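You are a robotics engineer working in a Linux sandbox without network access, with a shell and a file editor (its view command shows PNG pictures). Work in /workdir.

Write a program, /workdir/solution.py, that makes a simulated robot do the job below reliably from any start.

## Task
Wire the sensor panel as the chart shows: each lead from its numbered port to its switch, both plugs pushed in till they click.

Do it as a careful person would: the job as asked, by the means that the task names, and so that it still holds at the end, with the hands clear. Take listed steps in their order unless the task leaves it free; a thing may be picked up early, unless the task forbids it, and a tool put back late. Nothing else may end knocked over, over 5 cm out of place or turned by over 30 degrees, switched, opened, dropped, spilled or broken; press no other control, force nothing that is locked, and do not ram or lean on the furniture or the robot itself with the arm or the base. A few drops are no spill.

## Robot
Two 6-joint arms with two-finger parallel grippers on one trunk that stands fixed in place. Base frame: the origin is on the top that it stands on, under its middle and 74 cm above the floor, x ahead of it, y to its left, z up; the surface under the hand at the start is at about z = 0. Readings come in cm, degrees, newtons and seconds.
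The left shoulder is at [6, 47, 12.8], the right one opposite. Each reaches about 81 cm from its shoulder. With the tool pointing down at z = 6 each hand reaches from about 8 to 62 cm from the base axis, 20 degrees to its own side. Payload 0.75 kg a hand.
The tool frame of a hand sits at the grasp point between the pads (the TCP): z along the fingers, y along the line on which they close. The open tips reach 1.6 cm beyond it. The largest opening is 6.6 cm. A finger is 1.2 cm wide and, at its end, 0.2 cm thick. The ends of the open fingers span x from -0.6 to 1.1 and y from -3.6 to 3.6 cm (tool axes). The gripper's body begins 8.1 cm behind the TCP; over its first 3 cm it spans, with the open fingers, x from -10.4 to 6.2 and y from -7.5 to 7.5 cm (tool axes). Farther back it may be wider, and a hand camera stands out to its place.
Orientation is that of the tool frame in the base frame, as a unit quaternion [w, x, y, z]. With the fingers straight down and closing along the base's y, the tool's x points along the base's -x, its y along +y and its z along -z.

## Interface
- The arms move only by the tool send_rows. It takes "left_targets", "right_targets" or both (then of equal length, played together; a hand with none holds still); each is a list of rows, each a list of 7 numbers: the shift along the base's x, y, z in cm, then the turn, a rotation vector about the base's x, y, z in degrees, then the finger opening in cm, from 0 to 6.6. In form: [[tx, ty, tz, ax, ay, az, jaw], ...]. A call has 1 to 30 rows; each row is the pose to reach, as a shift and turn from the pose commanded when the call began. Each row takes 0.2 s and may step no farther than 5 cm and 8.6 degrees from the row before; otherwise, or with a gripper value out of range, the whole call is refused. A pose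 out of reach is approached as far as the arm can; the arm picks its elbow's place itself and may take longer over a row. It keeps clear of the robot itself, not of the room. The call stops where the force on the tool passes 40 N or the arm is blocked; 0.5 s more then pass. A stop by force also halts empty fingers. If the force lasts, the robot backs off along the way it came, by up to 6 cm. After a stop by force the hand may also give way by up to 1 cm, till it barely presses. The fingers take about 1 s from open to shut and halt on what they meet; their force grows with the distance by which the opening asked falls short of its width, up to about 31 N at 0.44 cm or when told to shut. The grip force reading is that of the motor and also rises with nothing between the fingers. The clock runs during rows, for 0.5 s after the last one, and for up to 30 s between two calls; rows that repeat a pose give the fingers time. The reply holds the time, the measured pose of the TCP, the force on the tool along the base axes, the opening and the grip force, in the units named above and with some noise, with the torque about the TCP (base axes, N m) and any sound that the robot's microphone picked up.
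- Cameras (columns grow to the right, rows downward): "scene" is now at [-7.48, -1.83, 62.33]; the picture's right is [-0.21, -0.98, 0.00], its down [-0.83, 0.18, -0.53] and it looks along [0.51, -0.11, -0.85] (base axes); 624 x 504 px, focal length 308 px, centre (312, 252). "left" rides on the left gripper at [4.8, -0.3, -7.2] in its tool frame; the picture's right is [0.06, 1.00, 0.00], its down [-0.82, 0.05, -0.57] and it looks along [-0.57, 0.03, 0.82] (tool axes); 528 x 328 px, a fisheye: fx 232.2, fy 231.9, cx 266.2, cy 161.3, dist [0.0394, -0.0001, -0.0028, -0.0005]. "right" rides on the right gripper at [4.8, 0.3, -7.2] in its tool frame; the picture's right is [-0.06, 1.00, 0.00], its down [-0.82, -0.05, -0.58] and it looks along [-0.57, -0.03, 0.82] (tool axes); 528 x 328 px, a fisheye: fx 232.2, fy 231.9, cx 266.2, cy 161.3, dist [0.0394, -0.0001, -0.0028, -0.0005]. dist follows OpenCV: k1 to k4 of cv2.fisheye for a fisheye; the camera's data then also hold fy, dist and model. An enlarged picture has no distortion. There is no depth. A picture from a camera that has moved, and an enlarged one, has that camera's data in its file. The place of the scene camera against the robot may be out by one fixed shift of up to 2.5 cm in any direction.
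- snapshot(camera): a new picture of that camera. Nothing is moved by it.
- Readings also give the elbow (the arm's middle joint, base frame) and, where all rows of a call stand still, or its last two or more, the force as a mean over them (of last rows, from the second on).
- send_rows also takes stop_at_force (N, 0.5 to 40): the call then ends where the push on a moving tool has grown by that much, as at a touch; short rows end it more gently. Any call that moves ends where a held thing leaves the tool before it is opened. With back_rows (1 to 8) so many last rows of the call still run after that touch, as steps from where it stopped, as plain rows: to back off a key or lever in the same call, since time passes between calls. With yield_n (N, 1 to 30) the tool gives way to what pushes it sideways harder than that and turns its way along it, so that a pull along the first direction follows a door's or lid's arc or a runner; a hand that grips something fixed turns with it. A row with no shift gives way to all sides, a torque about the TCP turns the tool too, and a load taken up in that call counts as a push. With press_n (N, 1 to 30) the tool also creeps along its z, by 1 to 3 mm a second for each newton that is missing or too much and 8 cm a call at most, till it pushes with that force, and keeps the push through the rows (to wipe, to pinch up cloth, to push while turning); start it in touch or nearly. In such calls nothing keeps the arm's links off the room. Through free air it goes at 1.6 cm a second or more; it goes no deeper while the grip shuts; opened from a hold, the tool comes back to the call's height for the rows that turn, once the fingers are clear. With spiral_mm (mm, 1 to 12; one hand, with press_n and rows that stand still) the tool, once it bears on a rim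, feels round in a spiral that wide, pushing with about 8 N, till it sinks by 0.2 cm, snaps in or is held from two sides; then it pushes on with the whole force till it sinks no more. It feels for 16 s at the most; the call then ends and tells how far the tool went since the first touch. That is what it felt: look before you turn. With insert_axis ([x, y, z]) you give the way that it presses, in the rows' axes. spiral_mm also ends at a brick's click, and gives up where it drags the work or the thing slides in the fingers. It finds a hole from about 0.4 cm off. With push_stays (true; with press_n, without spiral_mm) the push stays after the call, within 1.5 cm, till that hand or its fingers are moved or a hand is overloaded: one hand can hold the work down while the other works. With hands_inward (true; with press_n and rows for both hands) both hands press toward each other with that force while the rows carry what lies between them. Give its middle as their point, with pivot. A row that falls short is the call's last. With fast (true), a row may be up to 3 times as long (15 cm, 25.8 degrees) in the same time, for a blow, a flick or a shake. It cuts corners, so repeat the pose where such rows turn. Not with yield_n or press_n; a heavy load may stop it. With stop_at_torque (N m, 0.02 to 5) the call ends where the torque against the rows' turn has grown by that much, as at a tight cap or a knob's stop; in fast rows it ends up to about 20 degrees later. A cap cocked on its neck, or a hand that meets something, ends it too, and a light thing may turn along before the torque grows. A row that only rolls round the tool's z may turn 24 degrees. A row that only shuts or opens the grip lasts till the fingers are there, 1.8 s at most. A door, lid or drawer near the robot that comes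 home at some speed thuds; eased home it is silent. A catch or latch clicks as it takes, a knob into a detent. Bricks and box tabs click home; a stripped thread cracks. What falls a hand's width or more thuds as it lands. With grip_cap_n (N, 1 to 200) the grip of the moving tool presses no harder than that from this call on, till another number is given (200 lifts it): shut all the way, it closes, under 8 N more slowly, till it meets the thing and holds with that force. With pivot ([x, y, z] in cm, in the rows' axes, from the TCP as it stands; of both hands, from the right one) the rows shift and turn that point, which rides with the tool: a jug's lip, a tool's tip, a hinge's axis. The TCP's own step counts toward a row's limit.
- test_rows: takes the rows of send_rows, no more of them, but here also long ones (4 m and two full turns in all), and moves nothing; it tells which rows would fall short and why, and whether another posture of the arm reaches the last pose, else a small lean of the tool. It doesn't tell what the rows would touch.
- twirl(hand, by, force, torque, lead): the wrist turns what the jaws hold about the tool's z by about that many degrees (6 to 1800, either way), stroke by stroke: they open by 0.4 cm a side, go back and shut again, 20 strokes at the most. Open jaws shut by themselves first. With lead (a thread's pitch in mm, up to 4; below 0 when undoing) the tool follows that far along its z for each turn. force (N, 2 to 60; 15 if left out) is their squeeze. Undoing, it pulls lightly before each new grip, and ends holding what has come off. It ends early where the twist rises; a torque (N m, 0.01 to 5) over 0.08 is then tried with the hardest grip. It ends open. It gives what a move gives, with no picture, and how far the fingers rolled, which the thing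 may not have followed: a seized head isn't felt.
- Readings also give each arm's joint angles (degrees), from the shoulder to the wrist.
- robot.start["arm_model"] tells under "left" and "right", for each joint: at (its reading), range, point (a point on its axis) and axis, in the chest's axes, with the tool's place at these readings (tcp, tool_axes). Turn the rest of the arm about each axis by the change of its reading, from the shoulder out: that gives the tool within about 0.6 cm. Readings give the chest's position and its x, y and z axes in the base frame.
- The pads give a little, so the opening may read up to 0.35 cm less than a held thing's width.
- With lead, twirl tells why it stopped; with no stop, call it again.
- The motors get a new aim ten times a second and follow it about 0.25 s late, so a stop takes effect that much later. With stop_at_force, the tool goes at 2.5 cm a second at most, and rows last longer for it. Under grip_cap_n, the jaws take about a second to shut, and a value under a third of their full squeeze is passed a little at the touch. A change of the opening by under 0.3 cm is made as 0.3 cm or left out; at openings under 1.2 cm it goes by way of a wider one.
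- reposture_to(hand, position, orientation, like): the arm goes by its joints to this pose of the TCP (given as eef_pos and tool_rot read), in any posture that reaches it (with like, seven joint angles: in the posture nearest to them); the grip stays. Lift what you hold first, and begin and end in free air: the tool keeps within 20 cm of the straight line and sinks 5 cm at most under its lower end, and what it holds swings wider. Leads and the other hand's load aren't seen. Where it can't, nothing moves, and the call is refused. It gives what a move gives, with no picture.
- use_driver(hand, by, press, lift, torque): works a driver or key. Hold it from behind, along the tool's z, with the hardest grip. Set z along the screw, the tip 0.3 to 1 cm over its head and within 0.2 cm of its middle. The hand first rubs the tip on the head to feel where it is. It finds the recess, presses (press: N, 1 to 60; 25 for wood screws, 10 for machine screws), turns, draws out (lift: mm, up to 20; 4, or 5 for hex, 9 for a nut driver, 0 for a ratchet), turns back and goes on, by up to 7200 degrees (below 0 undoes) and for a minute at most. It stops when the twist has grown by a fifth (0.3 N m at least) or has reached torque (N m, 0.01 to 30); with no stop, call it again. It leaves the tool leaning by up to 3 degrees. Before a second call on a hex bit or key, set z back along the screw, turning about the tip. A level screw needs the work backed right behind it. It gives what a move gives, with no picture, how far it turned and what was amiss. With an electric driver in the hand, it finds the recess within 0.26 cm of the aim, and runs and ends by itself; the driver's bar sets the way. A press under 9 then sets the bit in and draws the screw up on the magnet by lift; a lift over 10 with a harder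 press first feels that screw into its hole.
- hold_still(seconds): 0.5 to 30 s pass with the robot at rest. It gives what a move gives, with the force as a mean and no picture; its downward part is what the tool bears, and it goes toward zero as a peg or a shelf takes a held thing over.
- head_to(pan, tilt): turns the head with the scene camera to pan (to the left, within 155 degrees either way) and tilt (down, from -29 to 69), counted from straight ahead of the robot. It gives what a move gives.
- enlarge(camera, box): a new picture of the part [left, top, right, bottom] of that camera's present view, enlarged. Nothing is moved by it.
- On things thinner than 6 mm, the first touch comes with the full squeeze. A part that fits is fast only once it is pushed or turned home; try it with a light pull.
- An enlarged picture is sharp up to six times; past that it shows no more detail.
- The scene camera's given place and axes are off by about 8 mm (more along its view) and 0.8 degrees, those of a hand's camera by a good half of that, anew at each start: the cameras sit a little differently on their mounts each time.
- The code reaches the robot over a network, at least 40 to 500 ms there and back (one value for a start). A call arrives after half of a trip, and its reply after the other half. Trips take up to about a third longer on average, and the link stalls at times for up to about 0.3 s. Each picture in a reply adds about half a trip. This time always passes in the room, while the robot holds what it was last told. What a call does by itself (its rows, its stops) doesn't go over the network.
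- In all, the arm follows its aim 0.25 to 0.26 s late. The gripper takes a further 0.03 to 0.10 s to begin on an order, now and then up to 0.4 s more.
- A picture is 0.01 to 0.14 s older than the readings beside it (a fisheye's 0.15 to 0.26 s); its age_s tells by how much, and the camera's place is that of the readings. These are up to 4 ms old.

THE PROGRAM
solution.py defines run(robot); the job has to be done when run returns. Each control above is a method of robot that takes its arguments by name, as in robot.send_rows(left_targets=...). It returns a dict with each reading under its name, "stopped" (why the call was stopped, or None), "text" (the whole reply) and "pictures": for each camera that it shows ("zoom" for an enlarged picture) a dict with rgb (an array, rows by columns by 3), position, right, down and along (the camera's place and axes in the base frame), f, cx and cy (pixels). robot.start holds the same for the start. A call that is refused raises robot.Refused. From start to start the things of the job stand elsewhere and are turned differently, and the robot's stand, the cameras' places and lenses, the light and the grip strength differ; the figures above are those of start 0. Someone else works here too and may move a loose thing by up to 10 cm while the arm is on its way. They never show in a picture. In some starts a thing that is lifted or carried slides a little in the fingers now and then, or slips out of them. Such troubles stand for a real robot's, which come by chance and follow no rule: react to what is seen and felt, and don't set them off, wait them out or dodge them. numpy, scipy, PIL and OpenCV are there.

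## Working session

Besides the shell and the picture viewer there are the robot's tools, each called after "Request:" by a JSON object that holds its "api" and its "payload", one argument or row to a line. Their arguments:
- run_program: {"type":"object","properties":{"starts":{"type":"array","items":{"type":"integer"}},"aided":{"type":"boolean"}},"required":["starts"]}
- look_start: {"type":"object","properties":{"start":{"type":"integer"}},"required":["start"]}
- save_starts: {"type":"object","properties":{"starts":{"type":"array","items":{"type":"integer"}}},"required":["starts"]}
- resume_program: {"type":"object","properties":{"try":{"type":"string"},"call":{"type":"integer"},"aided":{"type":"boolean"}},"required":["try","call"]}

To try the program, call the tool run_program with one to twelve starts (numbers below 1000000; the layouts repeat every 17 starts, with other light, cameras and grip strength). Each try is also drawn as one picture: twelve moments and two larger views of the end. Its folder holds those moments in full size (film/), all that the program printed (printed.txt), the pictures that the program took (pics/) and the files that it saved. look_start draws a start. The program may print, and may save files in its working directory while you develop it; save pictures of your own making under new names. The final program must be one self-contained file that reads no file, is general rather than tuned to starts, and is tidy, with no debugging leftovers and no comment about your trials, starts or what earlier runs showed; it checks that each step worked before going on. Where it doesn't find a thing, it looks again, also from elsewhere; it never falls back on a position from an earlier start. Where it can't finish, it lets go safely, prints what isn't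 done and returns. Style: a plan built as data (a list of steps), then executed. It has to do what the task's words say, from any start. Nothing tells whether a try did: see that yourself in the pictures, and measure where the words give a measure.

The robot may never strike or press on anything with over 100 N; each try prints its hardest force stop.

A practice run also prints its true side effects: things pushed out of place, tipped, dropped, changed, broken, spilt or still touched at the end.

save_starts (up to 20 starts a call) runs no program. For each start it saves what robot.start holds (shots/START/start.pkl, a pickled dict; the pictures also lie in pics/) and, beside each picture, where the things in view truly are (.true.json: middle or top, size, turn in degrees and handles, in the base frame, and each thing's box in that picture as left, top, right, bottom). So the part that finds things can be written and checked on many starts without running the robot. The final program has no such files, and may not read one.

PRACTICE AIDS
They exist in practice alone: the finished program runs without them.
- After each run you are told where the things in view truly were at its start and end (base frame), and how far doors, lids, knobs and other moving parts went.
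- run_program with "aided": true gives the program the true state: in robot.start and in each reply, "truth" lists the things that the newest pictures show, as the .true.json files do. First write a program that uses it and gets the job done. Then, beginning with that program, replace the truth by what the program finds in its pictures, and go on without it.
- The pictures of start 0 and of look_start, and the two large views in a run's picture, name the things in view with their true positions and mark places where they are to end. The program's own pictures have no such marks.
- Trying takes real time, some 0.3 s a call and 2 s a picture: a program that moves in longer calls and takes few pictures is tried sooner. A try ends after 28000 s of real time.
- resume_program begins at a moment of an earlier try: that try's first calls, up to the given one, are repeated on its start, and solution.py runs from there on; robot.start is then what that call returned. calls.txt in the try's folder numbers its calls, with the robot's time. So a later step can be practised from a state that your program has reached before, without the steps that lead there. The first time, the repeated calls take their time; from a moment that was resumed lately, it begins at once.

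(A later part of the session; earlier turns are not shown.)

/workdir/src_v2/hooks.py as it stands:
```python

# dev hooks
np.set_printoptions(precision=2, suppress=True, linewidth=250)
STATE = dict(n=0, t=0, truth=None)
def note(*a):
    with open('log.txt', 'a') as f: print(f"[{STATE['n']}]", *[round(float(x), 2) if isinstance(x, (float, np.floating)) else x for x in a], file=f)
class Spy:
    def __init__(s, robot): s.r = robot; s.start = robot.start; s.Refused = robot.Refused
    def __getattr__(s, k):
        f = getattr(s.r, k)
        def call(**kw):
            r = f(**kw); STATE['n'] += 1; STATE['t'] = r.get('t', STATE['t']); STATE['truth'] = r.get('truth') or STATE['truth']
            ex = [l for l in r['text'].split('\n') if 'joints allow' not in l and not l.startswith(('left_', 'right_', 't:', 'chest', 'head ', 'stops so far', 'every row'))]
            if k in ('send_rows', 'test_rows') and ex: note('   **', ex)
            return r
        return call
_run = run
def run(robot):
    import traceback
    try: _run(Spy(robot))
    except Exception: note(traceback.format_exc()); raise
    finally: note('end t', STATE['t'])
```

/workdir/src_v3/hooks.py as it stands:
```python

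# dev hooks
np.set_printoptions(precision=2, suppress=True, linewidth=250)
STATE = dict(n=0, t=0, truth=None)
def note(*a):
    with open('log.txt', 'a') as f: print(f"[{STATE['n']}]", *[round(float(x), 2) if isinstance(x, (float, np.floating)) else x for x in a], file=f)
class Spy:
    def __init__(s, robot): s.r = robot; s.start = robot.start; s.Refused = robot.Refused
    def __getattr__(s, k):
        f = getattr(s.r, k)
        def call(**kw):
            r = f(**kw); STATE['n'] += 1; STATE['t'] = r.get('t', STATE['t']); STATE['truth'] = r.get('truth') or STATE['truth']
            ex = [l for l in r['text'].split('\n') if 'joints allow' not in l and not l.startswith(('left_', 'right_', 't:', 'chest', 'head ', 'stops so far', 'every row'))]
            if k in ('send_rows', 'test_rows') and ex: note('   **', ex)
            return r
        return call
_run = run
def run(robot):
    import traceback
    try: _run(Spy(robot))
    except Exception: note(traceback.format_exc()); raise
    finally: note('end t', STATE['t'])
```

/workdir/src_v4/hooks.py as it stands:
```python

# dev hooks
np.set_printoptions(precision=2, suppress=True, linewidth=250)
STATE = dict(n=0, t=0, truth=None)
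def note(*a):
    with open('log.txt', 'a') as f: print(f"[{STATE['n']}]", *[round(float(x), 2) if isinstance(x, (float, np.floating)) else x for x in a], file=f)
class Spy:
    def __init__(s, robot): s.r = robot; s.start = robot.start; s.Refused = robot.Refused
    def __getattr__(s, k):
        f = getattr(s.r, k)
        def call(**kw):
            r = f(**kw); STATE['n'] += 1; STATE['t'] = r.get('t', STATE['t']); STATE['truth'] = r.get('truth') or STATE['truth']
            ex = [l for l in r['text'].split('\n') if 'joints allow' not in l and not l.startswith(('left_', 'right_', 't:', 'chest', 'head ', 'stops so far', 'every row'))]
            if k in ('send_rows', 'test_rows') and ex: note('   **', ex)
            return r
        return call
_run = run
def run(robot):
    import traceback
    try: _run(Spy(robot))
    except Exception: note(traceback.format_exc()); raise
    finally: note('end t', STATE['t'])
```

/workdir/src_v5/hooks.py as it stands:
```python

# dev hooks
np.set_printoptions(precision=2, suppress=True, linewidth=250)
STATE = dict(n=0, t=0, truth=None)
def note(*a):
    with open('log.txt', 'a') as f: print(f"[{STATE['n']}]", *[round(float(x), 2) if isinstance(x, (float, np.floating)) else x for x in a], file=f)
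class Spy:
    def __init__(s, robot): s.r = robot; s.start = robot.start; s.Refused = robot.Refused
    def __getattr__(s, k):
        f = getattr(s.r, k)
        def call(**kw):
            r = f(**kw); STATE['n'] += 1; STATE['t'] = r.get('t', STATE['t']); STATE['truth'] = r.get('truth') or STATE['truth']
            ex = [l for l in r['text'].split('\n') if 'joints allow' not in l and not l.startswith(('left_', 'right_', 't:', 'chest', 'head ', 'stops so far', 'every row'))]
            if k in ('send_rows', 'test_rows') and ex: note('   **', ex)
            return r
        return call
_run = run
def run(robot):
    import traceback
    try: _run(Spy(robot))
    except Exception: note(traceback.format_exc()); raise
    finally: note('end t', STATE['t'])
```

Request:
{"api": "run_program", "payload": {
  "starts": [63,64,65,66,67,68,69,70,72,75,76,83],
  "aided": true
}}

```text
start 63: the program ran to its end; ended at 805 s after 580 calls; force stops 0; side effects: none; picture: runs/043_start63/film.png
truly, at the start (base frame, cm): orange lead middle [40.1, 12.2, 0.4]; orange plug middle [39.5, 36.4, 0.7], turned -5.0 degrees; orange plug middle [42.1, -12.0, 0.7], turned 175.0 degrees; green lead middle [39.6, 3.5, 0.3]; green plug middle [42.9, 27.6, 0.7], turned 167.0 degrees; green plug middle [38.2, -20.9, 0.7], turned -3.0 degrees; yellow lead middle [18.3, -4.6, 0.3]; yellow plug middle [19.3, 19.8, 0.7], turned 1.0 degrees; yellow plug middle [17.1, -29.1, 0.7], turned 174.0 degrees; purple lead middle [31.6, 10.9, 0.3]; purple plug middle [30.5, 35.4, 0.7], turned 6.0 degrees; purple plug middle [32.6, -13.6, 0.7], turned 179.0 degrees; blue lead middle [27.3, -12.4, 0.3]; blue plug middle [25.4, 12.0, 0.7], turned -179.0 degrees; blue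 plug middle [29.6, -36.8, 0.7], turned 8.0 degrees; wiring chart middle [66.3, -9.1, 17.3], turned -98.0 degrees
truly, at the end (base frame, cm): orange lead middle [30.1, 13.7, 2.5]; orange plug middle [42.8, 17.0, 5.0], turned -87.0 degrees; orange plug middle [42.8, 8.5, 5.0], turned -89.0 degrees; green lead middle [31.0, -5.5, 2.1]; green plug middle [42.8, 5.1, 4.9], turned -90.0 degrees; green plug middle [42.8, -17.0, 5.0], turned 94.0 degrees; yellow lead middle [30.8, 13.7, 3.3]; yellow plug middle [42.8, 1.7, 5.0], turned 89.0 degrees; yellow plug middle [42.7, 25.0, 5.0], turned -83.0 degrees; purple lead middle [31.8, -19.3, 2.5]; purple plug middle [42.8, -5.1, 5.0], turned -90.0 degrees; purple plug middle [42.8, -32.0, 5.0], turned 90.0 degrees; blue lead middle [30.3, -17.3, 3.0]; blue plug middle [42.7, -8.5, 5.0], turned 92.0 degrees; blue plug middle [42.8, -24.5, 5.0], turned 82.0 degrees
plug_in: another lead lies across the blue plug
plug_in: the right arm fell short
plug_in: the blue plug isn't where it was
All leads are plugged in as the chart shows.

start 64: the program ran to its end; ended at 1011 s after 709 calls; force stops 0; side effects: none; picture: runs/043_start64/film.png
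truly, at the start (base frame, cm): orange lead middle [40.4, 13.8, 0.3]; orange plug middle [39.9, 38.4, 0.7], turned 5.0 degrees; orange plug middle [40.0, -10.6, 0.7], turned 176.0 degrees; green lead middle [39.3, 3.9, 0.4]; green plug middle [37.9, 28.1, 0.7], turned -2.0 degrees; green plug middle [42.8, -20.3, 0.7], turned -177.0 degrees; yellow lead middle [21.8, 9.6, 0.3]; yellow plug middle [22.8, 34.1, 0.7], turned 1.0 degrees; yellow plug middle [20.7, -14.9, 0.7], turned 174.0 degrees; purple lead middle [31.4, -6.0, 0.3]; purple plug middle [31.3, 18.5, 0.7], turned 3.0 degrees; purple plug middle [31.3, -30.5, 0.7], turned 176.0 degrees; blue lead middle [26.0, -4.5, 0.3]; blue plug middle [26.3, 20.0, 0.7], turned 176.0 degrees; blue plug middle [26.0, -29.0, 0.7], turned 3.0 degrees; wiring chart middle [67.9, 0.3, 17.3], turned -86.0 degrees
truly, at the end (base frame, cm): orange lead middle [29.9, 13.4, 2.6]; orange plug middle [42.8, 17.0, 5.0], turned -88.0 degrees; orange plug middle [42.8, 8.5, 4.9], turned -90.0 degrees; green lead middle [31.0, -5.5, 2.3]; green plug middle [42.8, 5.1, 5.0], turned -92.0 degrees; green plug middle [42.8, -17.0, 5.0], turned -90.0 degrees; yellow lead middle [30.8, 14.1, 3.1]; yellow plug middle [42.7, 25.0, 5.0], turned -89.0 degrees; yellow plug middle [42.8, 1.7, 5.0], turned -90.0 degrees; purple lead middle [31.7, -18.0, 2.5]; purple plug middle [42.8, -5.1, 5.0], turned -89.0 degrees; purple plug middle [42.7, -32.0, 4.9], turned -97.0 degrees; blue lead middle [30.5, -16.7, 2.5]; blue plug middle [42.8, -8.5, 5.0], turned 90.0 degrees; blue plug middle [42.7, -24.5, 4.9], turned 92.0 degrees
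plug_in: another lead lies across the purple plug
plug_in: another lead lies across the blue plug
plug_in: another lead came up with the blue plug
plug_in: the blue plug isn't where it was
plug_in: another lead lies across the blue plug
All leads are plugged in as the chart shows.

start 65: the program ran to its end; ended at 817 s after 595 calls; force stops 1, the hardest at 40 N; side effects: none; picture: runs/043_start65/film.png
truly, at the start (base frame, cm): orange lead middle [19.8, 1.3, 0.3]; orange plug middle [19.6, 25.8, 0.7], turned 4.0 degrees; orange plug middle [19.8, -23.2, 0.7], turned 177.0 degrees; green lead middle [29.7, -13.4, 0.4]; green plug middle [27.8, 10.9, 0.7], turned 180.0 degrees; green plug middle [31.8, -37.7, 0.7], turned 6.0 degrees; yellow lead middle [8.6, -10.0, 0.3]; yellow plug middle [6.0, 14.3, 0.7], turned 9.0 degrees; yellow plug middle [11.0, -34.4, 0.7], turned -178.0 degrees; purple lead middle [29.7, 1.5, 0.3]; purple plug middle [29.9, 26.0, 0.7], turned 2.0 degrees; purple plug middle [28.9, -22.9, 0.7], turned 175.0 degrees; blue lead middle [15.8, -7.0, 0.3]; blue plug middle [15.1, 17.5, 0.7], turned 178.0 degrees; blue plug middle [16.8, -31.5, 0.7], turned 5.0 degrees; wiring chart middle [55.9, -0.5, 17.3], turned -78.0 degrees
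truly, at the end (base frame, cm): orange lead middle [20.1, 8.2, 2.4]; orange plug middle [32.8, 12.0, 5.0], turned -89.0 degrees; orange plug middle [32.8, 3.5, 5.0], turned -90.0 degrees; green lead middle [21.3, -11.4, 2.4]; green plug middle [32.8, -22.0, 5.0], turned 89.0 degrees; green plug middle [32.8, 0.1, 5.0], turned 91.0 degrees; yellow lead middle [20.9, 9.0, 2.8]; yellow plug middle [32.8, 20.0, 5.0], turned 87.0 degrees; yellow plug middle [32.8, -3.3, 5.0], turned 95.0 degrees; purple lead middle [21.5, -23.6, 2.7]; purple plug middle [32.8, -10.1, 5.0], turned -90.0 degrees; purple plug middle [32.8, -37.0, 5.0], turned -92.0 degrees; blue lead middle [20.1, -22.0, 2.9]; blue plug middle [32.8, -13.5, 5.1], turned -89.0 degrees; blue plug middle [32.8, -29.5, 4.9], turned -101.0 degrees
plug_in: the fingers missed the purple cord
plug_in: stopped in row 1 (right hand): the force on the tool passed its limit at 40 N (the readings are from after the stop); the commanded pose is now the measured one
plug_in: another lead came up with the purple plug
The green plug isn't home in its socket.
All leads are plugged in as the chart shows.

start 66: the program ran to its end; ended at 797 s after 570 calls; force stops 0; side effects: none; picture: runs/043_start66/film.png
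truly, at the start (base frame, cm): orange lead middle [35.2, 10.2, 0.5]; orange plug middle [38.1, 34.2, 0.7], turned -17.0 degrees; orange plug middle [37.6, -14.1, 0.7], turned -169.0 degrees; green lead middle [43.7, 11.3, 0.3]; green plug middle [45.9, 35.6, 0.7], turned 172.0 degrees; green plug middle [41.7, -13.2, 0.7], turned -1.0 degrees; yellow lead middle [18.7, -3.0, 0.3]; yellow plug middle [20.6, 21.4, 0.7], turned -1.0 degrees; yellow plug middle [16.6, -27.4, 0.7], turned 172.0 degrees; purple lead middle [39.0, -12.2, 0.3]; purple plug middle [41.0, 12.2, 0.7], turned -2.0 degrees; purple plug middle [36.7, -36.6, 0.7], turned 172.0 degrees; blue lead middle [35.5, -4.0, 0.3]; blue plug middle [41.3, 19.5, 0.7], turned 156.0 degrees; blue plug middle [31.7, -28.2, 0.7], turned -7.0 degrees; wiring chart middle [67.0, -1.1, 17.3], turned -82.0 degrees
truly, at the end (base frame, cm): orange lead middle [30.1, 14.0, 2.5]; orange plug middle [42.8, 17.0, 5.0], turned -88.0 degrees; orange plug middle [42.8, 8.5, 5.0], turned -90.0 degrees; green lead middle [31.3, -4.6, 2.1]; green plug middle [42.8, 5.1, 5.0], turned -86.0 degrees; green plug middle [42.8, -17.0, 5.0], turned 97.0 degrees; yellow lead middle [30.8, 14.1, 3.0]; yellow plug middle [42.8, 25.0, 5.0], turned -70.0 degrees; yellow plug middle [42.8, 1.7, 5.0], turned -90.0 degrees; purple lead middle [31.7, -18.3, 2.1]; purple plug middle [42.8, -5.1, 5.0], turned 74.0 degrees; purple plug middle [42.8, -32.0, 5.0], turned 103.0 degrees; blue lead middle [34.1, -11.8, 3.9]; blue plug middle [42.7, -8.5, 5.0], turned -90.0 degrees; blue plug middle [42.8, -24.5, 5.0], turned -98.0 degrees
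plug_in: another lead lies across the purple plug
plug_in: another lead lies across the blue plug
All leads are plugged in as the chart shows.

start 67: the program ran to its end; ended at 716 s after 531 calls; force stops 0; side effects: none; picture: runs/043_start67/film.png
truly, at the start (base frame, cm): orange lead middle [40.4, 14.5, 0.3]; orange plug middle [40.8, 39.0, 0.7], turned 2.0 degrees; orange plug middle [39.8, -10.0, 0.7], turned 175.0 degrees; green lead middle [36.5, 1.3, 0.3]; green plug middle [36.3, 25.8, 0.7], turned 177.0 degrees; green plug middle [37.0, -23.2, 0.7], turned 4.0 degrees; yellow lead middle [18.1, 15.8, 0.3]; yellow plug middle [19.8, 40.2, 0.7], turned -1.0 degrees; yellow plug middle [16.2, -8.6, 0.7], turned 172.0 degrees; purple lead middle [29.8, 6.0, 0.3]; purple plug middle [29.6, 30.5, 0.7], turned 4.0 degrees; purple plug middle [29.8, -18.5, 0.7], turned 177.0 degrees; blue lead middle [25.2, -7.3, 0.3]; blue plug middle [23.1, 17.1, 0.7], turned -178.0 degrees; blue plug middle [27.6, -31.7, 0.7], turned 9.0 degrees; wiring chart middle [66.6, -5.3, 17.3], turned -94.0 degrees
truly, at the end (base frame, cm): orange lead middle [30.0, 17.7, 2.4]; orange plug middle [42.8, 22.0, 4.9], turned -72.0 degrees; orange plug middle [42.8, 13.5, 5.0], turned -90.0 degrees; green lead middle [31.0, -0.7, 2.1]; green plug middle [42.8, 10.1, 4.9], turned -75.0 degrees; green plug middle [42.8, -12.0, 5.0], turned -100.0 degrees; yellow lead middle [30.9, 19.0, 2.8]; yellow plug middle [42.8, 6.7, 5.0], turned 89.0 degrees; yellow plug middle [42.8, 30.0, 4.9], turned -130.0 degrees; purple lead middle [31.8, -13.3, 2.2]; purple plug middle [42.8, -0.1, 5.0], turned 86.0 degrees; purple plug middle [42.8, -27.0, 5.0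], turned -94.0 degrees; blue lead middle [30.1, -12.2, 3.3]; blue plug middle [42.8, -3.5, 5.0], turned -90.0 degrees; blue plug middle [42.7, -19.5, 5.0], turned 89.0 degrees
All leads are plugged in as the chart shows.

start 68: the program ran to its end; ended at 825 s after 571 calls; force stops 0; side effects: none; picture: runs/043_start68/film.png
truly, at the start (base frame, cm): orange lead middle [31.7, 1.1, 0.4]; orange plug middle [31.0, 25.5, 0.7], turned 3.0 degrees; orange plug middle [31.8, -23.3, 0.7], turned 173.0 degrees; green lead middle [33.5, -15.9, 0.4]; green plug middle [35.5, 8.3, 0.7], turned 167.0 degrees; green plug middle [33.7, -40.3, 0.7], turned 1.0 degrees; yellow lead middle [11.3, -6.5, 0.3]; yellow plug middle [14.0, 17.8, 0.7], turned -3.0 degrees; yellow plug middle [8.3, -30.9, 0.7], turned 170.0 degrees; purple lead middle [25.6, -20.5, 0.3]; purple plug middle [27.1, 3.9, 0.7], turned 0.0 degrees; purple plug middle [23.8, -45.0, 0.7], turned 173.0 degrees; blue lead middle [19.4, -1.1, 0.3]; blue plug middle [20.3, 23.4, 0.7], turned 175.0 degrees; blue plug middle [18.8, -25.6, 0.7], turned 2.0 degrees; wiring chart middle [57.8, -16.1, 17.3], turned -93.0 degrees
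truly, at the end (base frame, cm): orange lead middle [25.2, 2.8, 2.3]; orange plug middle [37.8, 7.0, 5.0], turned 85.0 degrees; orange plug middle [37.8, -1.5, 5.0], turned -89.0 degrees; green lead middle [26.0, -15.5, 2.5]; green plug middle [37.8, -4.9, 5.0], turned 90.0 degrees; green plug middle [37.8, -27.0, 5.0], turned 91.0 degrees; yellow lead middle [26.4, 4.4, 2.5]; yellow plug middle [37.8, 15.0, 5.0], turned -88.0 degrees; yellow plug middle [37.8, -8.3, 5.0], turned -88.0 degrees; purple lead middle [26.7, -29.2, 2.7]; purple plug middle [37.8, -42.0, 5.0], turned -87.0 degrees; purple plug middle [37.8, -15.1, 5.0], turned 89.0 degrees; blue lead middle [25.6, -28.3, 2.8]; blue plug middle [37.8, -18.5, 5.0], turned 90.0 degrees; blue plug middle [37.8, -34.5, 5.0], turned -87.0 degrees
plug_in: another lead lies across the blue plug
plug_in: another lead lies across the yellow plug
All leads are plugged in as the chart shows.

start 69: the program ran to its end; ended at 853 s after 546 calls; force stops 0; side effects: none; picture: runs/043_start69/film.png
truly, at the start (base frame, cm): orange lead middle [42.1, -2.7, 0.5]; orange plug middle [40.0, 21.7, 0.7], turned -172.0 degrees; orange plug middle [42.9, -27.2, 0.7], turned 8.0 degrees; green lead middle [38.5, 15.8, 0.3]; green plug middle [39.9, 40.2, 0.7], turned 175.0 degrees; green plug middle [38.0, -8.7, 0.7], turned 1.0 degrees; yellow lead middle [16.8, 5.7, 0.3]; yellow plug middle [15.5, 30.2, 0.7], turned 6.0 degrees; yellow plug middle [17.9, -18.8, 0.7], turned 179.0 degrees; purple lead middle [41.4, 7.2, 0.3]; purple plug middle [37.9, 31.4, 0.7], turned 4.0 degrees; purple plug middle [43.6, -17.1, 0.7], turned 179.0 degrees; blue lead middle [30.1, -3.5, 0.3]; blue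 plug middle [25.3, 20.5, 0.7], turned -172.0 degrees; blue plug middle [35.1, -27.5, 0.7], turned 15.0 degrees; wiring chart middle [63.1, 14.7, 17.3], turned -93.0 degrees
truly, at the end (base frame, cm): orange lead middle [30.0, 17.6, 2.4]; orange plug middle [42.8, 22.0, 5.0], turned -80.0 degrees; orange plug middle [42.7, 13.5, 5.0], turned -91.0 degrees; green lead middle [31.0, -0.5, 2.3]; green plug middle [42.8, 10.1, 5.0], turned 89.0 degrees; green plug middle [42.8, -12.0, 5.0], turned 91.0 degrees; yellow lead middle [31.3, 20.2, 3.0]; yellow plug middle [42.7, 30.1, 5.0], turned -90.0 degrees; yellow plug middle [42.8, 6.8, 5.0], turned -93.0 degrees; purple lead middle [31.8, -13.0, 2.2]; purple plug middle [42.8, -0.1, 5.0], turned -91.0 degrees; purple plug middle [42.8, -27.0, 5.0], turned -98.0 degrees; blue lead middle [30.2, -11.3, 2.7]; blue plug middle [42.8, -3.5, 5.1], turned -91.0 degrees; blue plug middle [42.8, -19.5, 5.0], turned -91.0 degrees
plug_in: the pin or the socket can't be seen well
All leads are plugged in as the chart shows.

start 70: the program ran to its end; ended at 1016 s after 732 calls; force stops 0; side effects: none; picture: runs/043_start70/film.png
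truly, at the start (base frame, cm): orange lead middle [26.6, 5.9, 0.5]; orange plug middle [32.0, 29.5, 0.7], turned -5.0 degrees; orange plug middle [14.4, -14.1, 1.1], turned 118.0 degrees; green lead middle [33.6, -15.2, 0.3]; green plug middle [32.7, 9.2, 0.7], turned 179.0 degrees; green plug middle [34.8, -39.7, 0.7], turned 6.0 degrees; yellow lead middle [14.9, -1.7, 0.3]; yellow plug middle [19.0, 22.5, 0.7], turned -6.0 degrees; yellow plug middle [10.6, -25.8, 0.7], turned 166.0 degrees; purple lead middle [23.7, -5.1, 0.4]; purple plug middle [23.9, 19.3, 0.7], turned 3.0 degrees; purple plug middle [24.6, -29.5, 0.7], turned -177.0 degrees; blue lead middle [24.2, -19.2, 0.3]; blue plug middle [19.2, 4.7, 0.7], turned -171.0 degrees; blue plug middle [29.4, -43.2, 0.7], turned 14.0 degrees; wiring chart middle [60.3, -8.0, 17.3], turned -80.0 degrees
truly, at the end (base frame, cm): orange lead middle [26.7, -1.0, 2.6]; orange plug middle [37.8, 7.0, 5.0], turned 88.0 degrees; orange plug middle [37.8, -1.5, 5.0], turned 90.0 degrees; green lead middle [25.7, -16.0, 2.5]; green plug middle [37.8, -27.0, 5.0], turned 89.0 degrees; green plug middle [37.8, -4.9, 5.0], turned 90.0 degrees; yellow lead middle [26.8, 3.8, 3.0]; yellow plug middle [37.8, 15.0, 5.0], turned -79.0 degrees; yellow plug middle [37.8, -8.3, 5.1], turned 88.0 degrees; purple lead middle [26.7, -29.6, 3.3]; purple plug middle [37.8, -15.1, 5.0], turned 89.0 degrees; purple plug middle [37.8, -42.0, 5.0], turned -97.0 degrees; blue lead middle [25.2, -26.3, 2.5]; blue plug middle [37.8, -18.5, 5.0], turned -91.0 degrees; blue plug middle [37.7, -34.5, 5.0], turned 93.0 degrees
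plug_in: the purple plug isn't where it was
plug_in: the fingers missed the purple cord
plug_in: the fingers didn't close on the purple plug alone
plug_in: another lead lies across the yellow plug
plug_in: another lead lies across the yellow plug
plug_in: another lead lies across the yellow plug
plug_in: another lead lies across the yellow plug
plug_in: another lead lies across the yellow plug
plug_in: another lead came up with the yellow plug
All leads are plugged in as the chart shows.

start 72: the program ran to its end; ended at 1142 s after 900 calls; force stops 0; side effects: none; picture: runs/043_start72/film.png
truly, at the start (base frame, cm): orange lead middle [40.6, 2.3, 0.3]; orange plug middle [40.0, 26.8, 0.7], turned 3.0 degrees; orange plug middle [41.1, -22.2, 0.7], turned 178.0 degrees; green lead middle [39.9, -11.1, 0.4]; green plug middle [43.2, 13.2, 0.7], turned 173.0 degrees; green plug middle [37.1, -35.4, 0.7], turned 0.0 degrees; yellow lead middle [23.3, 9.8, 0.3]; yellow plug middle [24.1, 34.3, 0.7], turned 2.0 degrees; yellow plug middle [22.4, -14.7, 0.7], turned 175.0 degrees; purple lead middle [31.0, -4.3, 0.3]; purple plug middle [33.0, 20.1, 0.7], turned -1.0 degrees; purple plug middle [28.8, -28.7, 0.7], turned 172.0 degrees; blue lead middle [21.4, 0.9, 0.3]; blue plug middle [22.7, 25.3, 0.7], turned 174.0 degrees; blue plug middle [20.3, -23.6, 0.7], turned 1.0 degrees; wiring chart middle [67.4, -7.3, 17.3], turned -89.0 degrees
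truly, at the end (base frame, cm): orange lead middle [30.1, 13.7, 2.5]; orange plug middle [42.7, 17.0, 5.0], turned -87.0 degrees; orange plug middle [42.8, 8.5, 5.0], turned -89.0 degrees; green lead middle [31.1, -7.4, 2.4]; green plug middle [42.8, 5.1, 5.0], turned 93.0 degrees; green plug middle [42.8, -17.0, 4.9], turned -80.0 degrees; yellow lead middle [30.8, 13.9, 3.0]; yellow plug middle [42.8, 25.0, 5.0], turned -88.0 degrees; yellow plug middle [42.8, 1.7, 5.0], turned -92.0 degrees; purple lead middle [31.7, -17.4, 2.7]; purple plug middle [42.8, -5.1, 5.0], turned 91.0 degrees; purple plug middle [42.8, -31.9, 5.0], turned 97.0 degrees; blue lead middle [31.8, -20.1, 3.4]; blue plug middle [42.8, -8.5, 5.0], turned 91.0 degrees; blue plug middle [42.8, -24.5, 5.0], turned 91.0 degrees
plug_in: the fingers missed the orange cord
plug_in: another lead lies across the purple plug
plug_in: another lead lies across the purple plug
plug_in: another lead lies across the blue plug
plug_in: another lead came up with the blue plug
plug_in: another lead came up with the blue plug
plug_in: another lead came up with the blue plug
plug_in: another lead came up with the blue plug
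plug_in: another lead came up with the blue plug
plug_in: another lead came up with the blue plug
plug_in: another lead came up with the blue plug
plug_in: another lead came up with the blue plug
plug_in: another lead came up with the blue plug
All leads are plugged in as the chart shows.

start 75: the program ran to its end; ended at 1027 s after 617 calls; force stops 0; side effects: none; picture: runs/043_start75/film.png
truly, at the start (base frame, cm): orange lead middle [23.4, -2.0, 0.3]; orange plug middle [23.2, 22.5, 0.7], turned 4.0 degrees; orange plug middle [23.3, -26.5, 0.7], turned 177.0 degrees; green lead middle [34.6, 5.6, 0.3]; green plug middle [34.0, 30.0, 0.7], turned 178.0 degrees; green plug middle [35.3, -18.9, 0.7], turned 5.0 degrees; yellow lead middle [12.5, -3.5, 0.3]; yellow plug middle [9.7, 20.9, 0.7], turned 10.0 degrees; yellow plug middle [15.0, -27.8, 0.7], turned -177.0 degrees; purple lead middle [37.0, -13.6, 0.3]; purple plug middle [37.3, 10.9, 0.7], turned 2.0 degrees; purple plug middle [36.3, -38.1, 0.7], turned 175.0 degrees; blue lead middle [19.7, -10.5, 0.3]; blue plug middle [18.4, 13.9, 0.7], turned -180.0 degrees; blue plug middle [21.4, -35.0, 0.7], turned 7.0 degrees; wiring chart middle [62.6, -3.0, 17.3], turned -82.0 degrees
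truly, at the end (base frame, cm): orange lead middle [25.1, 8.9, 2.4]; orange plug middle [37.8, 12.0, 5.0], turned 89.0 degrees; orange plug middle [37.8, 3.5, 5.0], turned -90.0 degrees; green lead middle [26.0, -12.0, 2.3]; green plug middle [37.8, 0.1, 4.9], turned -90.0 degrees; green plug middle [37.8, -22.0, 5.0], turned 93.0 degrees; yellow lead middle [26.1, 9.0, 2.8]; yellow plug middle [37.7, 20.0, 5.0], turned -88.0 degrees; yellow plug middle [37.8, -3.3, 5.0], turned 91.0 degrees; purple lead middle [26.7, -23.9, 2.6]; purple plug middle [37.8, -10.1, 5.0], turned -90.0 degrees; purple plug middle [37.8, -37.0, 5.0], turned 91.0 degrees; blue lead middle [25.0, -21.5, 3.0]; blue plug middle [37.8, -13.5, 5.0], turned -91.0 degrees; blue plug middle [37.7, -29.5, 4.9], turned 96.0 degrees
plug_in: the fingers missed the purple cord
plug_in: the fingers missed the purple cord
plug_in: another lead lies across the orange plug
plug_in: another lead lies across the orange plug
All leads are plugged in as the chart shows.

start 76: the program ran to its end; ended at 909 s after 518 calls; force stops 0; side effects: none; picture: runs/043_start76/film.png
truly, at the start (base frame, cm): orange lead middle [23.3, 1.2, 0.3]; orange plug middle [22.8, 25.6, 0.7], turned 4.0 degrees; orange plug middle [23.6, -23.3, 0.7], turned 177.0 degrees; green lead middle [33.7, -16.2, 0.3]; green plug middle [35.9, 8.2, 0.7], turned 174.0 degrees; green plug middle [31.8, -40.6, 0.7], turned -1.0 degrees; yellow lead middle [14.8, -7.0, 0.3]; yellow plug middle [13.8, 17.5, 0.7], turned 6.0 degrees; yellow plug middle [15.6, -31.5, 0.7], turned 179.0 degrees; purple lead middle [35.0, -4.0, 0.4]; purple plug middle [34.3, 20.3, 0.7], turned -2.0 degrees; purple plug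 middle [34.6, -28.2, 0.7], turned 170.0 degrees; blue lead middle [28.5, -5.4, 0.3]; blue plug middle [28.6, 19.0, 0.7], turned 177.0 degrees; blue plug middle [28.7, -29.9, 0.7], turned 4.0 degrees; wiring chart middle [62.2, -18.1, 17.3], turned -93.0 degrees
truly, at the end (base frame, cm): orange lead middle [25.0, 3.6, 2.5]; orange plug middle [37.8, 7.0, 5.0], turned -59.0 degrees; orange plug middle [37.8, -1.5, 5.0], turned -91.0 degrees; green lead middle [25.9, -15.8, 2.3]; green plug middle [37.8, -4.9, 5.0], turned -88.0 degrees; green plug middle [37.7, -27.0, 5.0], turned 94.0 degrees; yellow lead middle [33.2, -1.2, 4.5]; yellow plug middle [37.8, 15.0, 4.9], turned 73.0 degrees; yellow plug middle [37.8, -8.4, 5.0], turned -95.0 degrees; purple lead middle [26.7, -29.3, 2.5]; purple plug middle [37.8, -15.1, 5.0], turned -91.0 degrees; purple plug middle [37.7, -42.0, 5.0], turned 94.0 degrees; blue lead middle [25.2, -26.2, 2.8]; blue plug middle [37.8, -34.5, 5.0], turned 89.0 degrees; blue plug middle [37.8, -18.5, 5.0], turned 90.0 degrees
plug_in: another lead lies across the blue plug
All leads are plugged in as the chart shows.

start 83: the program ran to its end; ended at 989 s after 652 calls; force stops 0; side effects: none; picture: runs/043_start83/film.png
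truly, at the start (base frame, cm): orange lead middle [35.2, 10.2, 0.5]; orange plug middle [38.1, 34.1, 0.7], turned -17.0 degrees; orange plug middle [37.5, -14.1, 0.7], turned -169.0 degrees; green lead middle [43.7, 11.2, 0.3]; green plug middle [45.9, 35.6, 0.7], turned 172.0 degrees; green plug middle [41.7, -13.2, 0.7], turned -1.0 degrees; yellow lead middle [18.7, -3.0, 0.3]; yellow plug middle [20.6, 21.4, 0.7], turned -1.0 degrees; yellow plug middle [16.6, -27.4, 0.7], turned 172.0 degrees; purple lead middle [38.9, -12.2, 0.3]; purple plug middle [41.0, 12.2, 0.7], turned -2.0 degrees; purple plug middle [36.7, -36.6, 0.7], turned 172.0 degrees; blue lead middle [35.5, -4.1, 0.3]; blue plug middle [41.3, 19.5, 0.7], turned 156.0 degrees; blue plug middle [31.7, -28.2, 0.7], turned -7.0 degrees; wiring chart middle [67.0, -1.1, 17.3], turned -82.0 degrees
truly, at the end (base frame, cm): orange lead middle [30.1, 13.8, 2.4]; orange plug middle [42.8, 17.0, 5.0], turned -89.0 degrees; orange plug middle [42.8, 8.5, 5.0], turned -90.0 degrees; green lead middle [31.0, -5.5, 2.4]; green plug middle [42.8, 5.1, 5.0], turned -91.0 degrees; green plug middle [42.8, -17.0, 5.0], turned 93.0 degrees; yellow lead middle [30.9, 14.0, 2.9]; yellow plug middle [42.8, 25.0, 5.0], turned -92.0 degrees; yellow plug middle [42.8, 1.7, 5.0], turned -91.0 degrees; purple lead middle [31.7, -19.6, 2.7]; purple plug middle [42.8, -5.2, 5.0], turned -89.0 degrees; purple plug middle [42.7, -32.0, 5.0], turned 88.0 degrees; blue lead middle [30.9, -16.4, 2.7]; blue plug middle [42.8, -8.5, 5.0], turned -83.0 degrees; blue plug middle [42.8, -24.4, 5.0], turned -92.0 degrees
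plug_in: another lead lies across the purple plug
plug_in: another lead lies across the blue plug
plug_in: another lead lies across the yellow plug
plug_in: another lead lies across the yellow plug
All leads are plugged in as the chart shows.
```

```bash
cd /workdir; ls; wc -l src/*.py solution.py; cat build.py; ls runs | tail -15
```

```text
__pycache__
build.py
chk.py
data
dev
lg.sh
mk
mont.py
pics
pics.py
runs
shots
sm.sh
solution.py
src
src_v1
src_v2
src_v3
src_v4
src_v5
start0
v
    91 src/a_geom.py
     3 src/all.py
   127 src/b_arm.py
   467 src/c_vision.py
   158 src/d_hand.py
     9 src/dev.py
   204 src/e_grasp.py
   641 src/f_job.py
    22 src/hooks.py
  1716 solution.py
  3438 total
import glob,sys,re,py_compile,ast
src='\n\n'.join(open(f).read().rstrip('\n')+'\n' for f in sorted(glob.glob('/workdir/src/[a-z]_*.py')))
if 'final' in sys.argv:
    src=''.join(l for l in src.splitlines(True) if not l.lstrip().startswith('note('))
    src=src.replace('except Trouble as trouble:\n                break','except Trouble:\n                break')
else:
    for f in sys.argv[1:]: src+='\n'+open(f).read()
    src+=open('/workdir/src/hooks.py').read()
open('/workdir/solution.py','w').write(src); py_compile.compile('/workdir/solution.py',doraise=True)
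042_start60
042_start61
042_start62
043_start63
043_start64
043_start65
043_start66
043_start67
043_start68
043_start69
043_start70
043_start72
043_start75
043_start76
043_start83
```

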